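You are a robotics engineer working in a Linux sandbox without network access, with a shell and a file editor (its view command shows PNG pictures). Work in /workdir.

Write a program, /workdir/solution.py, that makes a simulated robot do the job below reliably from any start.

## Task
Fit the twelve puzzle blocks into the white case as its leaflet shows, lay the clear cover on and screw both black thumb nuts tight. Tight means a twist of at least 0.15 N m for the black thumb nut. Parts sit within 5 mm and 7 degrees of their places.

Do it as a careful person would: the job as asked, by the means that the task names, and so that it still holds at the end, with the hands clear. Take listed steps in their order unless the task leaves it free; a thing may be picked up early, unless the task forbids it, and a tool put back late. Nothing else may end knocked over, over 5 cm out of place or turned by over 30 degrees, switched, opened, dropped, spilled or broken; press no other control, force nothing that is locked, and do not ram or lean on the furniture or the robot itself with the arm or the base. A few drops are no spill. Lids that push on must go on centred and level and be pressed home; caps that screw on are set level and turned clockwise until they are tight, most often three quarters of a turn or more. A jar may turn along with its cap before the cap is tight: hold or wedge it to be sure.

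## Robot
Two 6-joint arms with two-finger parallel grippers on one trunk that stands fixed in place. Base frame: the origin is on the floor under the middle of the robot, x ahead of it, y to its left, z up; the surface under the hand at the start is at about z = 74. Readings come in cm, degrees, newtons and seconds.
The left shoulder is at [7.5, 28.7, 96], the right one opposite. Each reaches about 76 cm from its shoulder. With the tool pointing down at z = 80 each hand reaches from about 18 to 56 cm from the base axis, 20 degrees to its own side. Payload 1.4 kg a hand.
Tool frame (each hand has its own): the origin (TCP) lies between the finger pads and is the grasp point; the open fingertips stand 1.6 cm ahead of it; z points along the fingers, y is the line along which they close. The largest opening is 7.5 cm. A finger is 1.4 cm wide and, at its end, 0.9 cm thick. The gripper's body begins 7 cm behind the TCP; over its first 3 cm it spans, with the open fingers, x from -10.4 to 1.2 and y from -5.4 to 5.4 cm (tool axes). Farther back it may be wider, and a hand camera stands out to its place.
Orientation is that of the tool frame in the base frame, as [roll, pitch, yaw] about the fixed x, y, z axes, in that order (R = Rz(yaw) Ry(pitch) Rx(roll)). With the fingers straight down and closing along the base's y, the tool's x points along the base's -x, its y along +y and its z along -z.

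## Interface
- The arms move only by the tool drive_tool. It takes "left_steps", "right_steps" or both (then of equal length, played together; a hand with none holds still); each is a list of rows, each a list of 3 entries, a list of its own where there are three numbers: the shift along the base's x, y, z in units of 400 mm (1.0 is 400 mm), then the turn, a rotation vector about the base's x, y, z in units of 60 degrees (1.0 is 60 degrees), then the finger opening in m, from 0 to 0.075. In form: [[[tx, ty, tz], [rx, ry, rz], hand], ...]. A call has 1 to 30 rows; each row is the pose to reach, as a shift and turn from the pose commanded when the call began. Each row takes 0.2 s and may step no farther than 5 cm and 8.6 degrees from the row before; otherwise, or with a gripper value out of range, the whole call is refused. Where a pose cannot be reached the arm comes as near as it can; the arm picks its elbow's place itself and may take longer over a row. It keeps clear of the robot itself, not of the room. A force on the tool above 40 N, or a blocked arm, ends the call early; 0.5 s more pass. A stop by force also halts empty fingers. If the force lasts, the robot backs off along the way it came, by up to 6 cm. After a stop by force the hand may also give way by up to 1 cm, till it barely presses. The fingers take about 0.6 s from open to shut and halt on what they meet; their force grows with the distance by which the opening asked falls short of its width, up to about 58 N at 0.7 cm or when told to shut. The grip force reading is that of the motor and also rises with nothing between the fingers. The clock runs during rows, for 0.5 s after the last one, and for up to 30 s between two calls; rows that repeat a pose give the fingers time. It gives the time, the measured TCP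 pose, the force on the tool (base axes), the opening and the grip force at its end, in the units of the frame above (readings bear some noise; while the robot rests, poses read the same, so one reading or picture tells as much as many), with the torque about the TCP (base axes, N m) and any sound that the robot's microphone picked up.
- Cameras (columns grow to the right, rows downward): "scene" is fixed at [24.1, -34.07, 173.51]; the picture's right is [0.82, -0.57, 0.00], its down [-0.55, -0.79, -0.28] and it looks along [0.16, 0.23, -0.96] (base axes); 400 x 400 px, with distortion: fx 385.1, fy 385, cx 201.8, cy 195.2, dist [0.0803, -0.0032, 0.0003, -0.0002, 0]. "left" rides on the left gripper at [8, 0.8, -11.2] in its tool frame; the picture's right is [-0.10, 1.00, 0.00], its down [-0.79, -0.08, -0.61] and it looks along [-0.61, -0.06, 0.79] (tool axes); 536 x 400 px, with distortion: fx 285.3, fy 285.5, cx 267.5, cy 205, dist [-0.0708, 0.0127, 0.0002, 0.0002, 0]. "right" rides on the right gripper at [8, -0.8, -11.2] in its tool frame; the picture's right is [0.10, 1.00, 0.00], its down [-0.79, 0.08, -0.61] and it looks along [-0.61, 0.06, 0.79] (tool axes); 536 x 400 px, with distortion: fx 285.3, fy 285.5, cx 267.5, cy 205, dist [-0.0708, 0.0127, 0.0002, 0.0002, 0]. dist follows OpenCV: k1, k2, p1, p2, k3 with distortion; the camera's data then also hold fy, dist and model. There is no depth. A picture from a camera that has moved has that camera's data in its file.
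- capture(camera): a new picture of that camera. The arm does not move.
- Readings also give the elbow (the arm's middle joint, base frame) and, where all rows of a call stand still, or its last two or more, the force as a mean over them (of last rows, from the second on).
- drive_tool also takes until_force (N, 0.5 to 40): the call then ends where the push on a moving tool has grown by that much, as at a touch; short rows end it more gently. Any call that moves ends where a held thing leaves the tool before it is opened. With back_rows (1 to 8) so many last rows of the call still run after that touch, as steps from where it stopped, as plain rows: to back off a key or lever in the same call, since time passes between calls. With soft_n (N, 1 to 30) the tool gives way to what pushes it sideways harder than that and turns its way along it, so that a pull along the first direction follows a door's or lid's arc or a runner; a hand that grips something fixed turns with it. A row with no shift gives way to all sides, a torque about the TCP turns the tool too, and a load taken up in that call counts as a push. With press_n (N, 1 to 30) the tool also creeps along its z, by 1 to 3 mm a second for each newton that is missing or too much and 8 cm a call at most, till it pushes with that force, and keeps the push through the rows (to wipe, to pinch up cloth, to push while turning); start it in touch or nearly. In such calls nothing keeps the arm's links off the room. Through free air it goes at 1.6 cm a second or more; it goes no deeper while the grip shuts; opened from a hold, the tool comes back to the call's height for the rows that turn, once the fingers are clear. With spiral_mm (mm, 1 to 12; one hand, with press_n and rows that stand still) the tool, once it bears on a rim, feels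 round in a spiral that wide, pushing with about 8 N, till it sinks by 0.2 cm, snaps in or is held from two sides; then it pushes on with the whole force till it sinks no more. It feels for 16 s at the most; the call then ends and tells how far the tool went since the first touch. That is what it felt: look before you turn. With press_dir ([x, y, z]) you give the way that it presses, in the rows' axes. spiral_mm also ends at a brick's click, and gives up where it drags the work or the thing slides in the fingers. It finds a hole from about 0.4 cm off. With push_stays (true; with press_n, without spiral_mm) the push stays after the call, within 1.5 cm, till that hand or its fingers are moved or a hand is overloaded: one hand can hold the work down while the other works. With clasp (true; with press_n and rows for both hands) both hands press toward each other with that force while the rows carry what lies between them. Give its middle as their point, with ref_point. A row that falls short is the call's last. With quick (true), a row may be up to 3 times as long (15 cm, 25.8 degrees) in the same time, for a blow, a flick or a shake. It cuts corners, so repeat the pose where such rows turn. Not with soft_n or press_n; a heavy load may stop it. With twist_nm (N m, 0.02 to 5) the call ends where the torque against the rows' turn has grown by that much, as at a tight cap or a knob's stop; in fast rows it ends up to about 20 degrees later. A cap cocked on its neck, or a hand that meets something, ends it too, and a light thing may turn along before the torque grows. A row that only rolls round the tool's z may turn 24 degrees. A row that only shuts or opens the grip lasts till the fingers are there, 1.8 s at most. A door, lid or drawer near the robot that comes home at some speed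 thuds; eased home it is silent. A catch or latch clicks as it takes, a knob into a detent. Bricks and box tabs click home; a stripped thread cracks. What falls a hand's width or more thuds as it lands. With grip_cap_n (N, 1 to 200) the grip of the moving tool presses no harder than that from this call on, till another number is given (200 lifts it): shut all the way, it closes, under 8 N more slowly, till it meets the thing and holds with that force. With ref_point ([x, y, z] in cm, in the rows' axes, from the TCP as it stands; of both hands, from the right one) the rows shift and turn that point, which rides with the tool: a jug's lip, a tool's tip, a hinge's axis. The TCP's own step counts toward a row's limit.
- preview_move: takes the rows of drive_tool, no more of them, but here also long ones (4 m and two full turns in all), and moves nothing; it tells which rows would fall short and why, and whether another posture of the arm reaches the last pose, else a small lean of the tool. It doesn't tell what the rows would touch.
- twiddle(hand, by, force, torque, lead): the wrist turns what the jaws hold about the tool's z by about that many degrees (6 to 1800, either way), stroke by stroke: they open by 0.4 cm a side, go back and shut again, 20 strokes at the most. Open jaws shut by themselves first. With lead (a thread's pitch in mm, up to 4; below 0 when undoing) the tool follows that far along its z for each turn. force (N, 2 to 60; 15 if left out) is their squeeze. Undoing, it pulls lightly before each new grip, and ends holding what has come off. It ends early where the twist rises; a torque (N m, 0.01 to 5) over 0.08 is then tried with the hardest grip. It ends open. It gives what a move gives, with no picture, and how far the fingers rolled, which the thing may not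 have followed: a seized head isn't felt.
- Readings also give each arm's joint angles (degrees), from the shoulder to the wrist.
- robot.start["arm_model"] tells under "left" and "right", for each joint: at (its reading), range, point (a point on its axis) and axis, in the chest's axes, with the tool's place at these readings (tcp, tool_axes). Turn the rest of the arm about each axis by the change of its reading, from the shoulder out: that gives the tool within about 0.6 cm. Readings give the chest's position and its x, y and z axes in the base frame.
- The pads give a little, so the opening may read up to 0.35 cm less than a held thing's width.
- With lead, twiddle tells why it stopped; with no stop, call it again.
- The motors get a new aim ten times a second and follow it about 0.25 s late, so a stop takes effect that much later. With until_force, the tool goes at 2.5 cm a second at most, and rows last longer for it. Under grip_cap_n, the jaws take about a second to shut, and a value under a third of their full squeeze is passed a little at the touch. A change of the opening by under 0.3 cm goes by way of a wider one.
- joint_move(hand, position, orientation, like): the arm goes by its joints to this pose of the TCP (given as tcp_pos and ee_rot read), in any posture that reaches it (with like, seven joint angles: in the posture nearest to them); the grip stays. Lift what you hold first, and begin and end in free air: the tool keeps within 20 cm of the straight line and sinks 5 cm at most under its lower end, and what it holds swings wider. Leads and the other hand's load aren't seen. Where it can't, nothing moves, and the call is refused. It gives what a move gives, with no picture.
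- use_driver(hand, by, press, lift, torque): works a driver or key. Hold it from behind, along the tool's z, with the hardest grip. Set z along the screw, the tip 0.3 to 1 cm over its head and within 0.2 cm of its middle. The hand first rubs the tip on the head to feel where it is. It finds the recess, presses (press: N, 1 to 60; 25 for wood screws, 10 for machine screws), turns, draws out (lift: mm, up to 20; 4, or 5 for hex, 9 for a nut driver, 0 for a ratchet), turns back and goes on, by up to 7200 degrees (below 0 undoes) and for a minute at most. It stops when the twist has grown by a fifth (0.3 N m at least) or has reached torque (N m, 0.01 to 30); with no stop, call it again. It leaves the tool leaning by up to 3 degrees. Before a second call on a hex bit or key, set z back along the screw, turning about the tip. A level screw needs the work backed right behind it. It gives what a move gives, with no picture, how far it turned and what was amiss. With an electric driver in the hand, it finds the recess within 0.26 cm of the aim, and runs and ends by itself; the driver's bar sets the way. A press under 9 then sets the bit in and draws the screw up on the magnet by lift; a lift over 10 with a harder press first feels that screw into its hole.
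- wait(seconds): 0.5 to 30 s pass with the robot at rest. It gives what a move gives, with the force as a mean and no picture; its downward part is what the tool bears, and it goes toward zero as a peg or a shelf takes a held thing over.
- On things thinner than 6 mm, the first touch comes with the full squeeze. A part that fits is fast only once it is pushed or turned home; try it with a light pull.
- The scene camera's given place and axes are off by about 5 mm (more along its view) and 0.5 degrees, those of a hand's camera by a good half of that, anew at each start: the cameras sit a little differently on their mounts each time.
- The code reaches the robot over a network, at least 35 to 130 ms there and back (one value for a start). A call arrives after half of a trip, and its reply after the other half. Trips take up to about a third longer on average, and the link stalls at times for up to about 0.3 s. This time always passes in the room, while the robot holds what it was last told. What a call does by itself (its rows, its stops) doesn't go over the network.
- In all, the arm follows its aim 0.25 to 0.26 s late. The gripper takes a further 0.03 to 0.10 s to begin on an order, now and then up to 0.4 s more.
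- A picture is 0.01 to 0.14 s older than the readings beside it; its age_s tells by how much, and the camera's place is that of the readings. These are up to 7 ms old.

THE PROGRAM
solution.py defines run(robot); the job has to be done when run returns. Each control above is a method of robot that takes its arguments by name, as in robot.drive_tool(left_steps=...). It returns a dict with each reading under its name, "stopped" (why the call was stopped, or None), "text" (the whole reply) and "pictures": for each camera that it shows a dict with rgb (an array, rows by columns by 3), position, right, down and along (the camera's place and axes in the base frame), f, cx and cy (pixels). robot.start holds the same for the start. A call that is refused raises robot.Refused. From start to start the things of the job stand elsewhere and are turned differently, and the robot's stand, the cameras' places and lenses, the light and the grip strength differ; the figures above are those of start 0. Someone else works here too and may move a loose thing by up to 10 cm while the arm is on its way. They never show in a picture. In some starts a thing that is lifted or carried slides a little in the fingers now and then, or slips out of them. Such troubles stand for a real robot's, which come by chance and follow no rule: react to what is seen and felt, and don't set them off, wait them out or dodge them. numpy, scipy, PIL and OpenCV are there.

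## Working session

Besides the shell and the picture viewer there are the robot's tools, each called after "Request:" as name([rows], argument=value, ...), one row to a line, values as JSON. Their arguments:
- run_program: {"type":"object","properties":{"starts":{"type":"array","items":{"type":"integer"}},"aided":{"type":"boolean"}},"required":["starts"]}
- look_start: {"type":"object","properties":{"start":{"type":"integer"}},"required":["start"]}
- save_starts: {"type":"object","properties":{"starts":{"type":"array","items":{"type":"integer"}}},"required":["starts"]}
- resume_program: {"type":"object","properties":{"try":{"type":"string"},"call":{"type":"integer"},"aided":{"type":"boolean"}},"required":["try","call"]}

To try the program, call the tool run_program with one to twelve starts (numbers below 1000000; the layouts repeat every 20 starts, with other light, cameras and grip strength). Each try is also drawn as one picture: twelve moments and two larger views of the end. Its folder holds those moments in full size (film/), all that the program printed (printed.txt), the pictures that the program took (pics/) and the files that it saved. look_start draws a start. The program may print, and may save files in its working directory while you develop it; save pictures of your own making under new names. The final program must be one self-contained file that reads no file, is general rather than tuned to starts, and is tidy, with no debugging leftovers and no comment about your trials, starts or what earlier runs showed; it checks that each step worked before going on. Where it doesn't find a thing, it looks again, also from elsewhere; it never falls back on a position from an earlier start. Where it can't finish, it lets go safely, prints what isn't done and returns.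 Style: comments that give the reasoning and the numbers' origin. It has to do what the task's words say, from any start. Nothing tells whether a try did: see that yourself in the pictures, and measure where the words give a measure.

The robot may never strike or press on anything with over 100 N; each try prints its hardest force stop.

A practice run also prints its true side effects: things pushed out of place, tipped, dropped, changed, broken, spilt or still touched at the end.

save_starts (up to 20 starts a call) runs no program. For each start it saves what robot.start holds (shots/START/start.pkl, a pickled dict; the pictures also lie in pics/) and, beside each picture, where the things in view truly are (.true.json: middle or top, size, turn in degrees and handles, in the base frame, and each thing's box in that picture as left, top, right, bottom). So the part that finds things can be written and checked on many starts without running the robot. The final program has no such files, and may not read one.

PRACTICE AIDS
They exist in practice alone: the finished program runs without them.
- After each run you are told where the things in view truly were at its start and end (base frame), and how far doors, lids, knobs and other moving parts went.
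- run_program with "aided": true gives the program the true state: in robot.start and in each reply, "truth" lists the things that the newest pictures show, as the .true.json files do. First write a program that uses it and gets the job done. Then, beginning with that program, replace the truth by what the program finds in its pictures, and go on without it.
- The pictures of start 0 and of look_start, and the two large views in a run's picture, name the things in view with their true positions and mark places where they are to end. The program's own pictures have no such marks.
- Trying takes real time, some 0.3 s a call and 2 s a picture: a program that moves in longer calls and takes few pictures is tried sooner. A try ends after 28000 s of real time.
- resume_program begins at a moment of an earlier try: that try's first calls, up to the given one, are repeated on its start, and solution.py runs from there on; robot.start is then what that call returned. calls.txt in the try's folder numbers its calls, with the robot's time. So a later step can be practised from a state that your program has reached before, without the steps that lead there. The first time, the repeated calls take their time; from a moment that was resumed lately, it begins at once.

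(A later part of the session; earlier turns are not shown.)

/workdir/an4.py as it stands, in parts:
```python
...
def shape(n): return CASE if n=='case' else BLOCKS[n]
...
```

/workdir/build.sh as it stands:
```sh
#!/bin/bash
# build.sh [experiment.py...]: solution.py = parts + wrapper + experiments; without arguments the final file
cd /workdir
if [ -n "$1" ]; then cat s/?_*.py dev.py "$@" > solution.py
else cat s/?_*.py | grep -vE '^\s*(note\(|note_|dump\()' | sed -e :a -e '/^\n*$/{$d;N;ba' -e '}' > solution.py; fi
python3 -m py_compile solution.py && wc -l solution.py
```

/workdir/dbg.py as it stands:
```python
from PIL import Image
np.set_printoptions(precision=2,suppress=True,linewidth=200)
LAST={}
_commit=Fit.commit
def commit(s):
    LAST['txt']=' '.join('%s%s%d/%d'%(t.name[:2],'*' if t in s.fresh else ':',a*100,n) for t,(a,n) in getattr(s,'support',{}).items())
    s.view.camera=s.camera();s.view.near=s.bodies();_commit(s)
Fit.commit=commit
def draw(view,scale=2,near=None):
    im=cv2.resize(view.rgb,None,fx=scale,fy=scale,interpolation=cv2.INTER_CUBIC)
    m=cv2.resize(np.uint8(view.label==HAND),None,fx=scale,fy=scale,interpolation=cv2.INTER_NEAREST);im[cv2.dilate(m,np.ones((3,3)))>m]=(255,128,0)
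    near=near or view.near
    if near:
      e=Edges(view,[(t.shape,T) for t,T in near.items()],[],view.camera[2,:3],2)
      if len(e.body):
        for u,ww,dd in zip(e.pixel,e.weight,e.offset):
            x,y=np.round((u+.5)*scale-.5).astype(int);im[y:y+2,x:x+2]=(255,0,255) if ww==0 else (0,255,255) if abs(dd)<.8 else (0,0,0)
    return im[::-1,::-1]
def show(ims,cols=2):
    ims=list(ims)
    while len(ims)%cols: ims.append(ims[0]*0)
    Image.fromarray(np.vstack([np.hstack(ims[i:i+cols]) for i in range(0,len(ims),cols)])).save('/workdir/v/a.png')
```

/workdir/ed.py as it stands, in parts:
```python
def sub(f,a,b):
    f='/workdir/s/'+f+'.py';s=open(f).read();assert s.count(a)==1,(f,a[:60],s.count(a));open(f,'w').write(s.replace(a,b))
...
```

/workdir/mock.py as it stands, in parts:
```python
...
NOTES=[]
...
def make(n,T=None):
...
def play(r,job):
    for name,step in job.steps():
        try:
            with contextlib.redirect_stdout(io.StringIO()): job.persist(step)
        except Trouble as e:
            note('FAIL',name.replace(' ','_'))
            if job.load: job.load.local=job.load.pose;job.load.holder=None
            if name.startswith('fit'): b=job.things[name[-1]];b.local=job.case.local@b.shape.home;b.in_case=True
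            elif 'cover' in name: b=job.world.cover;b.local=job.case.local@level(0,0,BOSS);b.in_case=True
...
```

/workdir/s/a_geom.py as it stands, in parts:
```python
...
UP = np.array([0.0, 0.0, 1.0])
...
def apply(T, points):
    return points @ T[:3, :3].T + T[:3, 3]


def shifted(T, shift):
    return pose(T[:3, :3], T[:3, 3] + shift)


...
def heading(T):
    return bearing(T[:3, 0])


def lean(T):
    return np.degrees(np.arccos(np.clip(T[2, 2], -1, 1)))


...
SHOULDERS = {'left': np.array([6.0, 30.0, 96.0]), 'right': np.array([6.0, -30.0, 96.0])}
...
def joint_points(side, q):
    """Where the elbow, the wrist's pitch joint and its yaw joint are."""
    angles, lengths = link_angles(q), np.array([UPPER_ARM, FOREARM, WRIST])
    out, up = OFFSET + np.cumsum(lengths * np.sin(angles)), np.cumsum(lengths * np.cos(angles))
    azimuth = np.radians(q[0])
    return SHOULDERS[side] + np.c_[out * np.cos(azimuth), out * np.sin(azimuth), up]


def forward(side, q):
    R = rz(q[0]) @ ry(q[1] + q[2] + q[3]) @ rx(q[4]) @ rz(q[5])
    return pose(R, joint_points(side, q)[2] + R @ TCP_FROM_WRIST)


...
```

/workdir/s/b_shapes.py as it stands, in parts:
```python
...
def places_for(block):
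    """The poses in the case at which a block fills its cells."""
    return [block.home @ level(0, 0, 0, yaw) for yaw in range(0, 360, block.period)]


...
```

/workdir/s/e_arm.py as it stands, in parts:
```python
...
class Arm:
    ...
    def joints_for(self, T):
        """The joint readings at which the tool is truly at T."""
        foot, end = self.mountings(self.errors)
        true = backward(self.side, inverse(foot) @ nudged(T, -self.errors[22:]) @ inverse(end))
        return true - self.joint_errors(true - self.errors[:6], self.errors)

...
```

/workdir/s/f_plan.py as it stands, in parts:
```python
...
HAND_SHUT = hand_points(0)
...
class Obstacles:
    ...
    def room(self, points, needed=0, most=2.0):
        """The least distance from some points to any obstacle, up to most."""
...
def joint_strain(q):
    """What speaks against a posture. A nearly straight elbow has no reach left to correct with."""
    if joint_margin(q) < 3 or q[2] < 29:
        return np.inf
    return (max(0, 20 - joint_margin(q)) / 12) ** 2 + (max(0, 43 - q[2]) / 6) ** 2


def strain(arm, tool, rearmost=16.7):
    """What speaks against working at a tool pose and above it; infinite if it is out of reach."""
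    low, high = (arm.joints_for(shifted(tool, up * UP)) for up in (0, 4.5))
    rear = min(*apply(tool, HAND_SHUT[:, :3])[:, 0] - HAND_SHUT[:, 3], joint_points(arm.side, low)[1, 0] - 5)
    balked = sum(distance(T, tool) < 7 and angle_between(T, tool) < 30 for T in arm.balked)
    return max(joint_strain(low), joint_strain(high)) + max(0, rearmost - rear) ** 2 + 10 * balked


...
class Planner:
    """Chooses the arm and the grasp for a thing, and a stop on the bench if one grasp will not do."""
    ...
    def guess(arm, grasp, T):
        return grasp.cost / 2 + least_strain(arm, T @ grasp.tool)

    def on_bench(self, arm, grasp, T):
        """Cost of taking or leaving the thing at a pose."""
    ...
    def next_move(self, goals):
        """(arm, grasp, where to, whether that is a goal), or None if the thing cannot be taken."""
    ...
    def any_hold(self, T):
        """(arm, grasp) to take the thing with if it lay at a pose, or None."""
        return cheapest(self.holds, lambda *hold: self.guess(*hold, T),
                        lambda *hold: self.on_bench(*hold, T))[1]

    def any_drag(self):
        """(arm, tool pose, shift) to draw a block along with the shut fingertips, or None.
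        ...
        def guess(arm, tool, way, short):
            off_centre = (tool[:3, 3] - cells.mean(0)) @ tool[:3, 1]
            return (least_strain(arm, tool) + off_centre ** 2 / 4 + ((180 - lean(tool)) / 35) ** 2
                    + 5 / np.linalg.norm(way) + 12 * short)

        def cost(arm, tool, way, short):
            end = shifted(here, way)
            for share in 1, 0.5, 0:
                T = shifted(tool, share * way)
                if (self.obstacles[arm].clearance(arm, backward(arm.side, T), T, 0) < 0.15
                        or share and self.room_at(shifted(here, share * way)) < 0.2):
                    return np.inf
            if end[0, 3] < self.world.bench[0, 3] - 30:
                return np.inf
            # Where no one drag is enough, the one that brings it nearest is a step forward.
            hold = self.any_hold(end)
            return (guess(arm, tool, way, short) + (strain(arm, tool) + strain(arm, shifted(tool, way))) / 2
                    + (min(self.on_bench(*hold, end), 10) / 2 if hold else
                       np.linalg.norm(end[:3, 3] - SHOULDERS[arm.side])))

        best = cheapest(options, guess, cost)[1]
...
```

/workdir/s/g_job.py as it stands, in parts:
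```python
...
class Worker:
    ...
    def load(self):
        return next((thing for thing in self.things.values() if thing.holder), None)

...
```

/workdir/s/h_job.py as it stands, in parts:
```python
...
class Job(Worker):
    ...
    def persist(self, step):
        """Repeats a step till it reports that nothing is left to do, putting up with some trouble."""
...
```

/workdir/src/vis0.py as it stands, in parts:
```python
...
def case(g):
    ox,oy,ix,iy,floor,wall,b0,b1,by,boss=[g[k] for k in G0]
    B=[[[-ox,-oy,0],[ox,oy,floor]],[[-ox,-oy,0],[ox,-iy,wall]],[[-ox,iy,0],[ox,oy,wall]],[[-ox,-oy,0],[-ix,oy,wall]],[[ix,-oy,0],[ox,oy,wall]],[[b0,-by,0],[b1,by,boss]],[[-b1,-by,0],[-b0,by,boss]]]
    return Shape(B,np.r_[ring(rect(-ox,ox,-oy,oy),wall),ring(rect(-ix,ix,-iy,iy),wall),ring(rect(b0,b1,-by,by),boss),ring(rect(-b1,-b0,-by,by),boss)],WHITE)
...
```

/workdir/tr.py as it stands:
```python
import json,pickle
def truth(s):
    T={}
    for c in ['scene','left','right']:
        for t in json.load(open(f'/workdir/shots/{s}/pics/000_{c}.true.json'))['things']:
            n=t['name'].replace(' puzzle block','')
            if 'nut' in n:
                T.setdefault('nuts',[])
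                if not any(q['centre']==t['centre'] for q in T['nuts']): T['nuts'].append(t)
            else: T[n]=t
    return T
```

```bash
cd /workdir; cat > t63.py <<'E'
from lg import *
ok,bad=pickle.load(open('okbad.pkl','rb'))
np.set_printoptions(precision=1,suppress=True,linewidth=200)
def feat(r):
    side,T,q=r[2],r[3],r[4]
    P=apply(T,HAND_SHUT[:,:3]);room=HAND_SHUT[:,3]
    S=SHOULDERS[side]
    d=np.linalg.norm(P-S,axis=1)-room
    rear=P[:,0]-room
    J=joint_points(side,q)
    return np.r_[d.min(),rear.min(),np.linalg.norm(J[1]-S),np.linalg.norm(J[2]-S),J[1,0]],int(rear.argmin())
for r in bad:
    f,i=feat(r);print(r[0],r[1],r[4].round(0),f,HAND_SHUT[i,:3],strain.__name__ and round(joint_strain(r[4]),1))
print('OK')
seen=set()
for r in ok:
    if r[4][2]>150:
        k=(r[0],tuple((r[4]/12).round()))
        if k in seen: continue
        seen.add(k);f,i=feat(r)
        if f[1]<18 or f[0]<16: print(r[0],r[1],r[4].round(0),f)
E
OMP_NUM_THREADS=1 python3 t63.py
```

```text
023_start2 180 [ 37.  12. 164. -35.  53. -14.] [13.4 14.9 15.5 20.4 18.2] [  8.5   1.5 -12.3] 0.5
023_start2 182 [ 37.   3. 163. -26.  53. -15.] [12.  14.8 15.6 20.  18. ] [  8.5   1.5 -12.3] 0.4
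023_start6 202 [ 71.  54. 102. -31.  56. 113.] [40.  15.1 39.1 45.7 18.9] [ -4.4   0.  -17. ] 1.6
025_start2 219 [ 35.  32. 137.  14.  52.   5.] [13.9 15.2 26.4 27.2 27.7] [  8.5   1.5 -12.3] 0.0
025_start2 220 [ 35.  32. 137.  15.  52.   5.] [13.8 15.2 26.5 27.1 27.7] [  8.5   1.5 -12.3] 0.0
025_start2 246 [ 73.  58.  94. -32.   6. -89.] [42.6 14.3 41.6 48.5 18. ] [ -4.4   0.  -17. ] 0.0
026_start1 88 [ 44.  39. 165. -78.  42. -43.] [16.1 14.7 14.8 21.9 16.2] [ -4.4   0.  -17. ] 0.7
026_start1 148 [ 46.  41. 110.  58.  44.  49.] [19.5 14.9 36.5 33.3 31.3] [  8.5   1.5 -12.3] 0.0
026_start1 168 [-52.  23. 147. -14. -59.  -5.] [16.8 14.8 22.3 25.9 19.7] [  8.5  -1.5 -12.3] 0.0
026_start7 102 [-62.  48. 129. -64.  14.  84.] [31.1 16.  29.6 36.9 19.4] [-10.4  -5.4 -10. ] 0.0
026_start7 123 [ 54.  22. 145. -10.  57.   9.] [17.5 14.8 23.4 26.6 19.7] [  8.5   1.5 -12.3] 0.0
026_start7 260 [ 52.  36. 153. -46.  56. -39.] [17.4 15.  20.2 26.2 18.1] [ -4.4   0.  -17. ] 0.0
026_start7 306 [ 53.  40. 124.  27.  62.  18.] [17.3 14.6 31.4 31.2 24.7] [  8.5   1.5 -12.3] 0.0
027_start78 294 [-60.  34. 103.  26. -17. -49.] [31.9 13.5 38.6 39.9 25.1] [  8.5  -1.5 -12.3] 0.0
027_start78 299 [-60.  34. 103.  26. -17. -49.] [32.  13.4 38.6 39.9 25.1] [  8.5  -1.5 -12.3] 0.0
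027_start78 304 [-60.  34. 103.  26. -17. -49.] [32.  13.5 38.7 40.  25.2] [  8.5  -1.5 -12.3] 0.0
027_start78 309 [-59.  34. 103.  26. -16. -49.] [31.9 13.6 38.6 39.9 25.3] [  8.5  -1.5 -12.3] 0.0
030_start86 291 [-20.   0. 154.  24.  -1.  92.] [12.8 15.4 19.4 18.4 23. ] [-10.4  -5.4 -10. ] 0.0
030_start90 277 [-56.  31. 110.  23. -18. -63.] [32.3 14.9 36.5 37.9 26.3] [  8.5   1.5 -12.3] 0.0
032_start106 214 [ 61.  45.  80.  52.  -4. -22.] [30.1 20.5 45.3 44.7 27.3] [ 1.2  5.4 -7. ] 0.0
032_start126 196 [ 61.  45.  79.  53.  -3. -16.] [29.7 20.2 45.4 44.7 27.5] [ 1.2  5.4 -7. ] 0.0
032_start126 312 [-21.   2. 155.  22.  -2.  91.] [12.9 15.5 19.2 18.4 23.1] [-10.4  -5.4 -10. ] 0.0
032_start126 313 [-21.   2. 155.  22.  -2.  91.] [12.9 15.5 19.2 18.4 23.1] [-10.4  -5.4 -10. ] 0.0
038_start191 155 [-41.  48. 152. -74. -36.  68.] [21.8 19.  20.4 27.6 20.3] [ -4.4   0.  -17. ] 0.2
040_start1 114 [-13. -10. 157.   9. -22. -39.] [12.5 13.5 17.9 18.8 21.2] [  8.5   1.5 -12.3] 0.0
040_start1 116 [-13. -10. 157.   9. -22. -39.] [12.5 13.5 17.9 18.8 21.2] [  8.5   1.5 -12.3] 0.0
040_start1 152 [-18. -11. 157.  11. -23. -28.] [10.3 11.8 18.  18.6 20.9] [  8.5   1.5 -12.3] 0.0
040_start1 154 [-18. -11. 157.  11. -23. -28.] [10.3 11.8 18.  18.6 20.9] [  8.5   1.5 -12.3] 0.0
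040_start55 136 [  4. -15. 163.  -3.  25.  28.] [12.  14.3 15.5 17.6 19.2] [  8.5  -1.5 -12.3] 0.4
OK
023_start1 168 [ 42.  13. 155. -18.  53.  60.] [17.5 17.3 19.3 23.1 20.2]
023_start1 171 [ 41.  20. 155. -27.  52.  60.] [17.9 17.5 19.1 23.6 20.4]
023_start1 173 [ 41.   9. 154. -13.  52.  60.] [17.3 17.4 19.6 22.9 20.4]
023_start6 182 [-44.  20. 167. -54. -42.  24.] [14.5 14.3 14.1 20.2 16.2]
023_start6 183 [-45.  24. 168. -60. -43.  25.] [14.2 13.6 13.5 19.9 15.5]
023_start6 185 [-45.   0. 167. -36. -43.  25.] [13.1 13.7 14.  19.  15.6]
025_start56 247 [ 47.  23. 151. -31.  54.  23.] [20.2 17.3 20.9 25.9 20.3]
025_start6 234 [  4.  12. 150.  17.  -2. -63.] [15.5 18.  21.2 21.1 26.7]
025_start6 356 [ -5.  10. 157.  -7.  18. -79.] [15.1 19.  18.3 20.7 23.9]
025_start6 358 [ -5.  -4. 153.  11.  18. -79.] [14.9 19.  19.9 20.5 23.9]
026_start1 87 [ 44.  36. 164. -73.  42. -41.] [16.3 15.  15.  22.  16.6]
026_start1 89 [ 43.  24. 166. -63.  42. -43.] [15.1 14.8 14.2 20.9 16.3]
026_start7 255 [ 51.  27. 153. -40.  53. -42.] [16.7 15.9 20.  25.6 18.7]
026_start7 257 [ 51.  33. 153. -45.  54. -42.] [17.3 15.7 20.  26.  18.5]
026_start7 258 [ 51.  35. 152. -46.  54. -41.] [17.8 15.7 20.5 26.5 18.6]
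026_start7 261 [ 52.  24. 154. -36.  55. -39.] [15.6 15.  19.7 25.  18. ]
026_start7 293 [ 27.  -0. 158. -21.   7.   1.] [16.2 17.  17.9 21.9 21. ]
026_start7 295 [ 26.  11. 162. -39.   5.   1.] [15.7 16.9 16.1 21.5 20.4]
026_start7 297 [ 26.  17. 162. -45.   5.   2.] [15.9 16.7 16.  21.7 20.4]
026_start7 299 [ 25.   6. 161. -32.   5.   1.] [15.5 16.6 16.4 21.2 20.4]
027_start69 54 [-21.   6. 151.  21.   2.  56.] [13.9 17.5 20.7 20.  24.5]
027_start69 56 [-21.   6. 152.  21.   2.  55.] [13.7 17.3 20.4 19.8 24.2]
027_start69 58 [-21.   9. 153.  16.   2.  55.] [14.2 17.3 20.1 20.  24.2]
027_start78 362 [-12.  12. 150.  15.   1.  95.] [15.8 19.4 21.2 21.4 26.3]
030_start86 289 [-21.  -5. 151.  33.  -1.  92.] [13.  15.4 20.4 18.5 23. ]
030_start86 292 [-20.  -7. 151.  35.  -1.  93.] [12.9 15.3 20.8 18.5 23.1]
030_start86 296 [ -9.   4. 152.  27.  10. 104.] [13.6 16.2 20.5 19.1 25.2]
030_start86 300 [ -9.   7. 153.  22.  10. 104.] [13.6 16.2 20.  19.2 25.1]
030_start86 302 [ -9.   1. 151.  31.  10. 103.] [13.5 16.  20.8 19.  25.1]
032_start106 325 [-21.  -5. 151.  33.  -2.  89.] [13.1 15.5 20.6 18.6 23.1]
032_start106 329 [ -9.   3. 152.  27.  10. 104.] [13.4 16.1 20.3 18.9 25. ]
032_start106 331 [ -9.   7. 153.  23.  10. 104.] [13.6 16.2 20.1 19.2 25.2]
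032_start106 333 [ -9.   1. 150.  32.  10. 104.] [13.5 16.2 21.1 19.1 25.3]
032_start126 310 [-20.  -5. 152.  32.  -2.  91.] [13.  15.5 20.3 18.4 23.1]
032_start126 318 [ -9.   4. 152.  27.  10. 104.] [13.5 16.1 20.4 19.  25.1]
032_start126 320 [ -9.   7. 153.  23.  10. 104.] [13.5 16.1 19.9 19.  25. ]
032_start126 322 [ -8.   0. 151.  32.  10. 105.] [13.1 15.9 20.7 18.8 25. ]
036_start149 78 [-21.   6. 152.  21.   2.  55.] [13.7 17.4 20.5 19.9 24.3]
036_start149 82 [-21.   9. 153.  16.   2.  55.] [14.1 17.1 19.9 19.8 24. ]
040_start1 112 [-13. -10. 157.   9. -22. -39.] [12.4 13.5 17.9 18.7 21.2]
040_start55 128 [  2.  12. 160. -28.  24.  26.] [15.9 18.3 17.1 21.7 23. ]
040_start55 152 [-12.  -3. 154.  -1.   2.   9.] [12.8 15.9 19.5 21.6 23.4]
040_start55 154 [-11.   5. 158. -16.   3.   9.] [15.  15.6 17.7 21.1 22.8]
040_start55 156 [-11.  12. 159. -23.   3.   9.] [15.7 15.7 17.4 21.5 22.9]
```

```bash
cd /workdir; cp -r s s_bak17; cat ed.py; python3 - <<'E'
from ed import *
sub('f_plan','''            # Where no one drag is enough, the one that brings it nearest is a step forward.
            hold = self.any_hold(end)
            return (guess(arm, tool, way, short) + (strain(arm, tool) + strain(arm, shifted(tool, way))) / 2
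                    + (min(self.on_bench(*hold, end), 10) / 2 if hold else
                       np.linalg.norm(end[:3, 3] - SHOULDERS[arm.side])))
''','''            # Where no one drag is enough, the one that brings it nearest is a step forward. Within
            # 45 cm of the shoulder it is not the reach that is lacking, but room.
            hold, away = self.any_hold(end), np.linalg.norm(end[:3, 3] - SHOULDERS[arm.side])
            if not hold and away < 45:
                return np.inf
            return (guess(arm, tool, way, short) + (strain(arm, tool) + strain(arm, shifted(tool, way))) / 2
                    + (min(self.on_bench(*hold, end), 10) / 2 if hold else away))
''')
E
export OMP_NUM_THREADS=1
(timeout 560 python3 mock.py 0 1 2 3 4 5 6 7 8 9 > o1.txt 2>&1 &); timeout 560 python3 mock.py 10 11 12 13 14 15 16 17 18 19 > o2.txt 2>&1; sleep 5; cat o1.txt o2.txt
```

```text
def sub(f,a,b):
    f='/workdir/s/'+f+'.py';s=open(f).read();assert s.count(a)==1,(f,a[:60],s.count(a));open(f,'w').write(s.replace(a,b))
def between(f,a,b,new):
    f='/workdir/s/'+f+'.py';s=open(f).read();assert s.count(a)==1,(f,a,s.count(a));i=s.index(a);j=s.index(b,i+1) if b else len(s);open(f,'w').write(s[:i]+new+s[j:])
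0 cpu 63 sim 772 pics 156 I:l0 P:l0 V:r0 Y:r22 X:l42s X:l12 L:r32s L:r0 Z:l22 F:r0 T:l0 U:r0 N:r0 W:l0 co:r22 fi:r0 turn:r160/0 se:l-12 turn:l160/0
1 cpu 55 sim 753 pics 150 I:l0 P:l0 V:r0 Y:r0 X:l0 L:r12 Z:l12 F:r0 T:l0 U:r0 N:r0 W:l52s W:l0 co:r12 fi:r0 turn:r160/0 se:l0 turn:l160/0
2 cpu 74 sim 816 pics 159 I:l0 P:l0 V:r0 Y:r0 X:l42s X:l0 L:r32s L:r0 Z:l0 F:r0 T:l0 U:r-12 N:r0 W:l0 co:l12 se:l0 turn:r160/0 fi:l0 turn:l160/0
10 cpu 80 sim 785 pics 153 I:l0 P:l0 V:r0 Y:r12 X:l0 L:r0 Z:l0 F:r0 T:l0 U:r0 N:r0 W:l-12 co:l12 fi:l0 turn:r160/0 se:l32s se:l0 turn:l160/0
11 cpu 282 sim 776 pics 170 I:l52s I:l0 P:l0 V:r0 Y:r0 X:l0 [the L is out of reach] [FAIL fit_the_L] Z:l0 F:r0 T:l0 U:r0 N:r0s N:r0 W:l0 co:r22 se:l-12 turn:r160/0 fi:l0 turn:l160/0
12 cpu 82 sim 839 pics 160 I:l32s I:l0 P:l0 V:r0 Y:r12 X:l0 L:r0 Z:l0 F:r12s F:r0 T:l0 U:r0 N:r12s N:r0 W:l0 co:l22 fi:l0 turn:r160/0 se:l-24 turn:l160/0
```

```bash
cd /workdir; top -bn1 | head -15; cat o1.txt o2.txt | cut -c1-200; grep -E "MOVE|TROUBLE" runs/039_start171/notes.txt | cut -c1-120 | head -30;  grep -E "MOVE|TROUBLE" runs/039_start191/notes.txt | cut -c1-120 | head -30
```

```text
top - 02:35:56 up 10:15,  0 users,  load average: 1.60, 1.86, 2.01
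Tasks: 71 total, 1 running, 70 sleep, 0 d-sleep, 0 stopped, 0 zombie
%Cpu(s):  0.0 us,  2.3 sy,  0.0 ni, 95.5 id,  2.3 wa,  0.0 hi,  0.0 si,  0.0 st 
MiB Mem :   3987.3 total,   3275.5 free,    399.0 used,    587.3 buff/cache     
MiB Swap:      0.0 total,      0.0 free,      0.0 used.   3588.3 avail Mem 

  PID USER      PR  NI    VIRT    RES    SHR S  %CPU  %MEM     TIME+ COMMAND
    1 root      10 -10   68232  13584   9632 S   0.0   0.3   6:23.38 process_a+
    2 root      20   0       0      0      0 S   0.0   0.0   0:00.01 kthreadd
    3 root      20   0       0      0      0 S   0.0   0.0   0:00.00 pool_work+
    4 root       0 -20       0      0      0 I   0.0   0.0   0:00.00 kworker/R+
    5 root       0 -20       0      0      0 I   0.0   0.0   0:00.00 kworker/R+
    6 root       0 -20       0      0      0 I   0.0   0.0   0:00.00 kworker/R+
    7 root       0 -20       0      0      0 I   0.0   0.0   0:00.00 kworker/R+
    8 root       0 -20       0      0      0 I   0.0   0.0   0:00.00 kworker/R+
0 cpu 63 sim 772 pics 156 I:l0 P:l0 V:r0 Y:r22 X:l42s X:l12 L:r32s L:r0 Z:l22 F:r0 T:l0 U:r0 N:r0 W:l0 co:r22 fi:r0 turn:r160/0 se:l-12 turn:l160/0
1 cpu 55 sim 753 pics 150 I:l0 P:l0 V:r0 Y:r0 X:l0 L:r12 Z:l12 F:r0 T:l0 U:r0 N:r0 W:l52s W:l0 co:r12 fi:r0 turn:r160/0 se:l0 turn:l160/0
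2 cpu 74 sim 816 pics 159 I:l0 P:l0 V:r0 Y:r0 X:l42s X:l0 L:r32s L:r0 Z:l0 F:r0 T:l0 U:r-12 N:r0 W:l0 co:l12 se:l0 turn:r160/0 fi:l0 turn:l160/0
10 cpu 80 sim 785 pics 153 I:l0 P:l0 V:r0 Y:r12 X:l0 L:r0 Z:l0 F:r0 T:l0 U:r0 N:r0 W:l-12 co:l12 fi:l0 turn:r160/0 se:l32s se:l0 turn:l160/0
11 cpu 282 sim 776 pics 170 I:l52s I:l0 P:l0 V:r0 Y:r0 X:l0 [the L is out of reach] [FAIL fit_the_L] Z:l0 F:r0 T:l0 U:r0 N:r0s N:r0 W:l0 co:r22 se:l-12 turn:r160/0 fi:l0 turn:l160/0
12 cpu 82 sim 839 pics 160 I:l32s I:l0 P:l0 V:r0 Y:r12 X:l0 L:r0 Z:l0 F:r12s F:r0 T:l0 U:r0 N:r12s N:r0 W:l0 co:l22 fi:l0 turn:r160/0 se:l-24 turn:l160/0
  89.2 #34 p15 MOVE I left w 0 yaw -15 tilt 49 drag [-6.74  1.9  -0.  ]
 152.9 #61 p25 TROUBLE the left arm does not reach that far
 152.9 #61 p25 TROUBLE the left arm does not reach that far
 152.9 #61 p25 TROUBLE the left arm does not reach that far
 152.9 #61 p25 TROUBLE the left arm does not reach that far
 152.9 #61 p25 TROUBLE the left arm does not reach that far
 152.9 #61 p25 TROUBLE the left arm does not reach that far
 152.9 #61 p25 TROUBLE the left arm does not reach that far
 152.9 #61 p25 TROUBLE the left arm does not reach that far
 152.9 #61 p25 TROUBLE the left arm does not reach that far
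 152.9 #61 p25 TROUBLE the left arm does not reach that far
 152.9 #61 p25 TROUBLE the left arm does not reach that far
 152.9 #61 p25 TROUBLE the left arm does not reach that far
 152.9 #61 p25 TROUBLE the left arm does not reach that far
 152.9 #61 p25 TROUBLE the left arm does not reach that far
 152.9 #61 p25 TROUBLE the left arm does not reach that far
 152.9 #61 p25 TROUBLE the left arm does not reach that far
 152.9 #61 p25 TROUBLE the left arm does not reach that far
 152.9 #61 p25 TROUBLE the left arm does not reach that far
 152.9 #61 p25 TROUBLE the left arm does not reach that far
 152.9 #61 p25 TROUBLE the left arm does not reach that far
  90.2 #34 p15 MOVE I left w 0 yaw -1 tilt 49 drag [-7.    0.12 -0.  ]
 189.7 #77 p32 TROUBLE the left arm does not reach that far
 189.7 #77 p32 TROUBLE the left arm does not reach that far
 189.7 #77 p32 TROUBLE the left arm does not reach that far
 189.7 #77 p32 TROUBLE the left arm does not reach that far
 189.7 #77 p32 TROUBLE the left arm does not reach that far
 189.7 #77 p32 TROUBLE the left arm does not reach that far
 189.7 #77 p32 TROUBLE the left arm does not reach that far
 189.7 #77 p32 TROUBLE the left arm does not reach that far
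 189.7 #77 p32 TROUBLE the left arm does not reach that far
 189.7 #77 p32 TROUBLE the left arm does not reach that far
 189.7 #77 p32 TROUBLE the left arm does not reach that far
 189.7 #77 p32 TROUBLE the left arm does not reach that far
 189.7 #77 p32 TROUBLE the left arm does not reach that far
 189.7 #77 p32 TROUBLE the left arm does not reach that far
 189.7 #77 p32 TROUBLE the left arm does not reach that far
 189.7 #77 p32 TROUBLE the left arm does not reach that far
 189.7 #77 p32 TROUBLE the left arm does not reach that far
 189.7 #77 p32 TROUBLE the left arm does not reach that far
 189.7 #77 p32 TROUBLE the left arm does not reach that far
 189.7 #77 p32 TROUBLE the left arm does not reach that far
```

```bash
cd /workdir; for d in runs/035_start151 runs/032_start111 runs/038_start171 runs/038_start211 runs/040_start51; do echo $d; grep -E "MOVE (L|I)|TROUBLE" $d/notes.txt | cut -c1-120 | uniq -f3 | head -8; done; cat > t64.py <<'E'
import mock
from mock import *
r,job=make(int(sys.argv[1]));w=job.world
for k in sys.argv[2].split(','):
    if k: b=w.things[k];b.local=job.case.local@b.shape.home;b.in_case=True
t=w.things[sys.argv[3]]
print({k:(v.local[:2,3].round(1),round(heading(v.local))) for k,v in w.things.items()})
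print('bench',w.bench[:3,3],'leaflet',w.leaflet[:3,3])
p=Planner(w,t);t0=time.time()
print('hold',p.any_hold(t.local),time.time()-t0)
m=p.any_drag();print('drag',m and (m[0].side,m[1][:3,3],180-lean(m[1]),m[2]),time.time()-t0)
E
OMP_NUM_THREADS=1 python3 t64.py 11 I,P,V,Y,X L
```

```text
runs/035_start151
runs/032_start111
 100.8 #37 p16 MOVE I left w 0 yaw 0 tilt 44 drag [-7.   0.1 -0. ]
 141.7 #54 p23 MOVE I left w 1.5 yaw 270 tilt 42 [50.53 27.9 ]
 182.8 #71 p29 MOVE I left w 1.5 yaw 270 tilt 0 None
 405.5 #193 p78 MOVE L right w 1.5 yaw 90 tilt 52 [ 53.53 -28.1 ]
 449.7 #212 p84 MOVE L right w 1.5 yaw 180 tilt 0 None
runs/038_start171
  89.0 #34 p15 MOVE I left w 0 yaw 0 tilt 44 drag [-7.   0.1 -0. ]
 127.1 #49 p21 MOVE I left w 1.5 yaw 90 tilt 32 [53.55 27.9 ]
 171.0 #67 p27 MOVE I left w 1.5 yaw 270 tilt 0 None
runs/038_start211
  89.4 #34 p15 MOVE I left w 0 yaw 0 tilt 44 drag [-7.    0.11 -0.  ]
 129.8 #51 p22 MOVE I left w 1.5 yaw 90 tilt 32 [53.35 27.84]
 164.1 #66 p27 MOVE I left w 1.5 yaw 90 tilt 0 None
runs/040_start51
 100.3 #37 p16 MOVE I left w 0 yaw 0 tilt 49 drag [-7.   0.1 -0. ]
 341.4 #134 p50 MOVE I right w 1.5 yaw 90 tilt 0 None
{'I': (array([39.3,  6.4]), -89), 'P': (array([40.9,  4. ]), -89), 'V': (array([41.1, -6.4]), -89), 'Y': (array([41.8, -0.7]), -89), 'X': (array([39.4,  1.6]), -89), 'L': (array([ 75.2, -25.5]), -92), 'Z': (array([45.8, 17.2]), 99), 'F': (array([ 39.8, -17.2]), -178), 'T': (array([47. , 24.7]), -100), 'U': (array([ 36.9, -24.1]), 97), 'N': (array([ 47. , -18.1]), 61), 'W': (array([36.9, 31.8]), -157), 'case': (array([38.6, -0.8]), -89), 'cover': (array([53.6,  0.5]), -82), 'first nut': (array([56.6, 26.1]), -98), 'second nut': (array([43.9, 33.5]), 135)}
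bench [61.6  1.5 74. ] leaflet [61.6  0.5 74. ]
hold (<mock.Arm object at 0x7f20664dbd90>, <mock.Grasp object at 0x7f206646a3f0>) 0.1384890079498291
drag None 2.486023426055908grep: runs/035_start151/notes.txt: No such file or directory
```

```bash
cd /workdir; cat >> t64.py <<'E'
h=p.any_hold(t.local)
if h:
    a,g=h;print(a.side,g.yaw,g.tilt,g.width,p.on_bench(a,g,t.local),a.joints_for(t.local@g.tool),a.joints_for(shifted(t.local@g.tool,4.5*UP)))
m=p.next_move([w.case.local@g for g in places_for(t.shape)]);print(m and (m[0].side,m[1].tilt,m[2][:3,3],m[3]),time.time()-t0)
E
OMP_NUM_THREADS=1 python3 t64.py 11 I,P,V,Y,X L; cat > t65.py <<'E'
import mock
from mock import *
r,job=make(int(sys.argv[1]));w=job.world
for k in sys.argv[2].split(','):
    if k: b=w.things[k];b.local=job.case.local@b.shape.home;b.in_case=True
t=w.things[sys.argv[3]]
try: job.persist(functools.partial(job.fit_blocks,[t]))
except Trouble as e: print('FAIL',e)
print('\n'.join(l[:100] for l in NOTES if l.startswith(('MOVE','TROUBLE','LIMIT'))))
E
OMP_NUM_THREADS=1 timeout 400 python3 t65.py 11 I,P,V,Y,X L
```

```text
{'I': (array([39.3,  6.4]), -89), 'P': (array([40.9,  4. ]), -89), 'V': (array([41.1, -6.4]), -89), 'Y': (array([41.8, -0.7]), -89), 'X': (array([39.4,  1.6]), -89), 'L': (array([ 75.2, -25.5]), -92), 'Z': (array([45.8, 17.2]), 99), 'F': (array([ 39.8, -17.2]), -178), 'T': (array([47. , 24.7]), -100), 'U': (array([ 36.9, -24.1]), 97), 'N': (array([ 47. , -18.1]), 61), 'W': (array([36.9, 31.8]), -157), 'case': (array([38.6, -0.8]), -89), 'cover': (array([53.6,  0.5]), -82), 'first nut': (array([56.6, 26.1]), -98), 'second nut': (array([43.9, 33.5]), 135)}
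bench [61.6  1.5 74. ] leaflet [61.6  0.5 74. ]
hold (<mock.Arm object at 0x7ff93715fc50>, <mock.Grasp object at 0x7ff9370a6490>) 0.15816617012023926
drag None 2.4884111881256104
right 90 52 1.5 2.8980960053488474 [ 2.55 74.3  49.96  3.82  3.59  2.81] [ 2.55 69.23 49.6   9.26  3.59  2.81]
('right', 52, array([ 48.6, -26.5,  74. ]), False) 9.362740993499756
MOVE L right w 1.5 yaw 90 tilt 52 [ 48.6 -26.5]
MOVE L right w 1.5 yaw 180 tilt 0 None
```

```bash
cd /workdir; cat > t66.py <<'E'
import mock
from mock import *
r,job=make(11);w=job.world
steps=list(job.steps())
for name,step in steps[1:7]:
    job.persist(step)
    t=w.things['L'];p=Planner(w,t);h=p.any_hold(t.local)
    print(name,t.local[:3,3],t.toppled,t.in_case,h and (h[0].side,h[1].tilt),[np.abs(a.errors).max().round(3) for a in job.arms],flush=True)
E
OMP_NUM_THREADS=1 timeout 400 python3 t66.py; sed -n 1,140p s/d_world.py
```

```text
find all the parts [ 75.2 -25.5  74. ] False False ('right', 52) [np.float64(0.0), np.float64(0.0)]
fit the I [ 75.2 -25.5  74. ] False False ('right', 52) [np.float64(0.0), np.float64(0.0)]
fit the P [ 75.2 -25.5  74. ] False False ('right', 52) [np.float64(0.0), np.float64(0.0)]
fit the V [ 75.2 -25.5  74. ] False False ('right', 52) [np.float64(0.0), np.float64(0.0)]
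fit the Y [ 75.2 -25.5  74. ] False False ('right', 52) [np.float64(0.0), np.float64(0.0)]
fit the X [ 75.2 -25.5  74. ] False False ('right', 52) [np.float64(0.0), np.float64(0.0)]
# ------------------------------------------------------------------------ what is known, and how well

class Thing:
    def __init__(self, name, shape, slot):
        self.name, self.shape, self.slot = name, shape, slot
        self.local = None       # pose in the base frame or, while it is held, in the tool frame
        self.holder = None
        self.sure = False       # it was where expected in the last picture that should show it
        self.flat = True        # known to lie level on what carries it
        self.fallen = False     # it may have toppled, and has yet to be examined
        self.in_case = False

    @property
    def pose(self):
        return self.holder.pose @ self.local if self.holder else self.local

    @property
    def toppled(self):
        return isinstance(self.shape, Block) and lean(self.pose) > 60


class World:
    """Kalman filter over the errors of both arms and the poses of all things."""

    def __init__(self, arms):
        self.arms = arms
        shapes = {**BLOCKS, 'case': CASE, 'cover': COVER, 'first nut': NUT, 'second nut': NUT}
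        n = len(Arm.SPREAD)
        for i, arm in enumerate(arms):
            arm.slot = slice(i * n, (i + 1) * n)
        self.things = {name: Thing(name, shape, slice(2 * n + 6 * i, 2 * n + 6 * i + 6))
                       for i, (name, shape) in enumerate(shapes.items())}
        self.case, self.cover = self.things['case'], self.things['cover']
        self.nuts = [thing for thing in self.things.values() if thing.shape is NUT]
        self.leaflet = self.bench = None
        self.P = np.diag(np.concatenate([Arm.SPREAD] * 2 + [np.zeros(6)] * len(shapes)) ** 2)

    def known(self):
        return [thing for thing in self.things.values() if thing.local is not None]

    def fixtures(self):
        if self.bench is None:
            return []
        leaning = pose(ry(LEAFLET_LEAN), 0)
        return [(LEAFLET, self.leaflet @ leaning), (NEXT_LEAFLET, self.bench @ leaning),
                (ROOM, self.bench)]

    def solids(self, without):
        """(shape, pose) of all that lies on the bench, but for some things."""
        return [(shape, thing.local) for thing in self.known() if thing not in without and not thing.holder
                for shape in ([COVER, COVER_PLATE] if thing.shape is COVER else [thing.shape])]

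    def resting(self, thing, T):
        """A pose, raised or lowered till the thing rests on what is under it by more than 3 mm."""
        points = apply(T, np.vstack([footprint(thing.shape), thing.shape.corners]))
        ground = np.full(len(points), TABLE)
        for shape, place in self.solids([thing]):
            if distance(place, T) < shape.radius + 11 * (thing is self.cover) + 6 and lean(place) < 30:
                local, (low, high) = apply(inverse(place), points)[:, None], shape.boxes.swapaxes(0, 1)
                over = ((local > low + 0.3) & (local < high - 0.3))[..., :2].all(2)
                ground = np.maximum(ground, (over * (place[2, 3] + high[:, 2])).max(1))
        return shifted(T, (ground - points[:, 2]).max() * UP)

    def change(self, x):
        for arm in self.arms:
            arm.errors += x[arm.slot]
        for thing in self.known():
            thing.local = nudged(thing.local, x[thing.slot])

    def reset(self, thing, local, shift, turn, flat=True):
        """Starts a thing afresh at a pose that is good to about that shift and turn."""
        thing.local, thing.flat = local, flat
        self.P[thing.slot], self.P[:, thing.slot] = 0, 0
        self.disturb(thing, shift, turn)

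    def refind(self, thing, local):
        """Starts a thing afresh where a search has found it. Fallen or at the case, it may lean."""
        if thing.holder:
            self.reset(thing, local, 0.2, 5, flat=False)
        elif thing is self.case:
            for other in self.loose():
                if other.in_case:
                    other.local = local @ inverse(thing.local) @ other.local
            thing.local = local
            self.disturb(thing, 3, 15)
        elif self.near_case(local[:3, 3]) or not thing.flat:
            self.reset(thing, local, 0.7, 10, flat=False)
            thing.fallen = isinstance(thing.shape, Block)
        else:
            self.reset(thing, local, 3, 15)

    def let_fall(self, thing, T):
        """Starts a thing afresh that has left the hand's control near a pose."""
        thing.holder, thing.sure, thing.fallen = None, False, True
        thing.in_case = self.near_case(T[:3, 3], 0)
        self.reset(thing, self.resting(thing, level(*T[:3, 3], heading(T))), 3, 20, flat=False)

    def put_in_case(self, thing, height, shift, turn, flat=False):
        """Starts a thing afresh, level at a height in the case, whose errors it then shares."""
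        place = level(*thing.pose[:2, 3], TABLE + height, heading(thing.pose))
        thing.holder, thing.in_case = None, True
        self.reset(thing, place, 0, 0, flat)
        link = self.carried(thing)
        self.P[thing.slot] = link @ self.P[self.case.slot]
        self.P[:, thing.slot] = self.P[:, self.case.slot] @ link.T
        self.disturb(thing, shift, turn)

    def screwed(self, nut, depth):
        """A nut has been turned by as much as takes it that far down, if it has followed."""
        nut.local = shifted(nut.local, -depth * UP)
        self.P[nut.slot, nut.slot][2, 2] += depth ** 2

    def carried(self, thing):
        """How a twist of the case moves a thing in it."""
        link = np.eye(6)
        link[:3, 3:] = np.cross((thing.local - self.case.local)[:3, 3], np.eye(3))
        return link

    def freedom(self, thing):
        """The ways in which a thing can move, as columns of twists over the whole state."""
        G = np.zeros((len(self.P), 6))
        G[thing.slot] = np.eye(6)
        if thing is self.case:
            for other in self.known():
                if other.in_case and not other.holder:
                    G[other.slot] = self.carried(other)
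        return G * ([1, 1, 0, 0, 0, not thing.shape.is_round] if thing.flat else 1)

    def disturb(self, thing, shift, turn):
        G = self.freedom(thing) * np.repeat([shift, np.radians(turn)], 3)
        self.P += G @ G.T

    def arm_moved(self, arm, q):
        """What the arm's error model misses stays the same only over some 15 degrees of travel."""
        kept = 0.9 * np.exp(-np.linalg.norm(q - arm.q_seen) / 15)
        arm.q_seen = q
        rest = slice(arm.slot.stop - 6, arm.slot.stop)
        arm.errors[-6:] *= kept
        self.P[rest] *= kept
        self.P[:, rest] *= kept
```

```bash
cd /workdir; sed -i 's/for name,step in job.steps():/for name,step in list(job.steps())[1:]:/' mock.py; export OMP_NUM_THREADS=1
(timeout 500 python3 mock.py 0 1 2 3 4 5 6 7 8 9 > o1.txt 2>&1 &); timeout 500 python3 mock.py 10 11 12 13 14 15 16 17 18 19 > o2.txt 2>&1; sleep 20; cat o1.txt o2.txt
```

```text
0 cpu 59 sim 729 pics 143 I:l0 P:l0 V:r0 Y:r22 X:l42s X:l0 L:r32s L:r0 Z:l22 F:r0 T:l0 U:r0 N:r0 W:l0 co:r22 fi:r0 turn:r160/0 se:l-12 turn:l160/0
1 cpu 47 sim 707 pics 138 I:l0 P:l0 V:r0 Y:r0 X:l0 L:r12 Z:l12 F:r0 T:l0 U:r0 N:r0 W:l42s W:l0 co:r12 fi:r0 turn:r160/0 se:l0 turn:l160/0
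2 cpu 60 sim 752 pics 143 I:l0 P:l0 V:r0 Y:r0 X:l42s X:l0 L:r32s L:r0 Z:l0 F:r0 T:l0 U:r-12 N:r0 W:l0 co:l12 se:l0 turn:r160/0 fi:l-12 turn:l160/0
3 cpu 59 sim 753 pics 148 I:l42s I:l0 P:l0 V:r0 Y:r12 X:l0 L:r42s L:r0 Z:l0 F:r0 T:l-12 U:r0 N:r0 W:l0 co:l32s co:l0 fi:l0 turn:r160/0 se:l0 turn:l160/0
4 cpu 112 sim 853 pics 163 I:l52s I:l0 P:l0s P:l12 V:r0 Y:r22 X:l12 L:r22s L:r0 Z:l22 F:r0 T:l0 U:r0 N:r0 W:l12s W:r0 co:r-12 se:l22s se:r0 turn:r160/0 fi:l32s fi:l0 turn:l160/0
5 cpu 94 sim 786 pics 152 I:l12 P:r12 V:r0 Y:r0 X:l12 L:r0 Z:l-12 F:r0 T:l42s T:l0 U:r45D U:r22s U:r0 N:r0 W:l12 co:r-24 se:r-24 [no free way for the right arm] se:l0s se:r0 turn:r160/0 fi:l0 turn:r160/0
6 cpu 41 sim 705 pics 138 I:l0 P:l0 V:r-12 Y:r-12 X:l0 L:r0 Z:r0 F:r0 T:l-12 U:r0 N:r0 W:l52s W:l0 co:r0 fi:r0 turn:r160/0 se:l0 turn:l160/0
10 cpu 66 sim 709 pics 138 I:l0 P:l0 V:r0 Y:r12 X:l0 L:r0 Z:l0 F:r0 T:l0 U:r0 N:r0 W:l-12 co:l12 fi:l0 turn:r160/0 se:l32s se:l0 turn:l160/0
11 cpu 77 sim 785 pics 151 I:l45D I:l32s I:l0 P:l0 V:r0 Y:r0 X:l0 L:r52s L:r0 Z:l0 F:r0 T:l0 U:r0 N:r0s N:r0 W:l0 co:r22 se:l-12 turn:r160/0 fi:l0 turn:l160/0
12 cpu 82 sim 841 pics 158 I:l32s I:l0 P:l0 V:r0 Y:r12 X:l0 L:r12s L:r0 Z:l0 F:r0s F:r0 T:l0 U:r0 N:r12s N:r0 W:l0 co:l32s co:l0 fi:l0 turn:r160/0 se:l-24 turn:l160/0
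13 cpu 82 sim 799 pics 153 I:l12 P:l0 V:r42s V:l12 Y:r22 X:l0 L:r32s L:l0 Z:l0 F:r12 T:l0 U:r0s U:r0 N:r0 W:l12 co:l-12 fi:l0 turn:r160/0 se:l42s se:l0 turn:l160/0
14 cpu 42 sim 730 pics 138 I:l12 P:l0 V:r0 Y:r12 X:l0 L:r0 Z:l0 F:r22s F:r0 T:l-12 U:r0 N:r0 W:l0 co:l-12 fi:l0 turn:r160/0 se:l0 turn:l160/0
15 cpu 108 sim 863 pics 169 I:l49D I:l40D I:l-24s I:l0 P:l0 V:r0 Y:r22 X:l0 L:r32s L:r12 Z:l0 F:l12s F:l0 T:l22s T:l0 U:r0 N:r0s N:r0 W:l0 co:l32s co:l0 fi:r0 turn:r160/0 se:l0 turn:l160/0
```

```bash
cd /workdir; pkill -f mock.py; ./build.sh; awk 'length>110' solution.py | head; grep -nE "note|dump|DEV|open\(" solution.py; python3 -m pyflakes solution.py 2>/dev/null; cp solution.py final_041.py
```

```text
2493 solution.py
```

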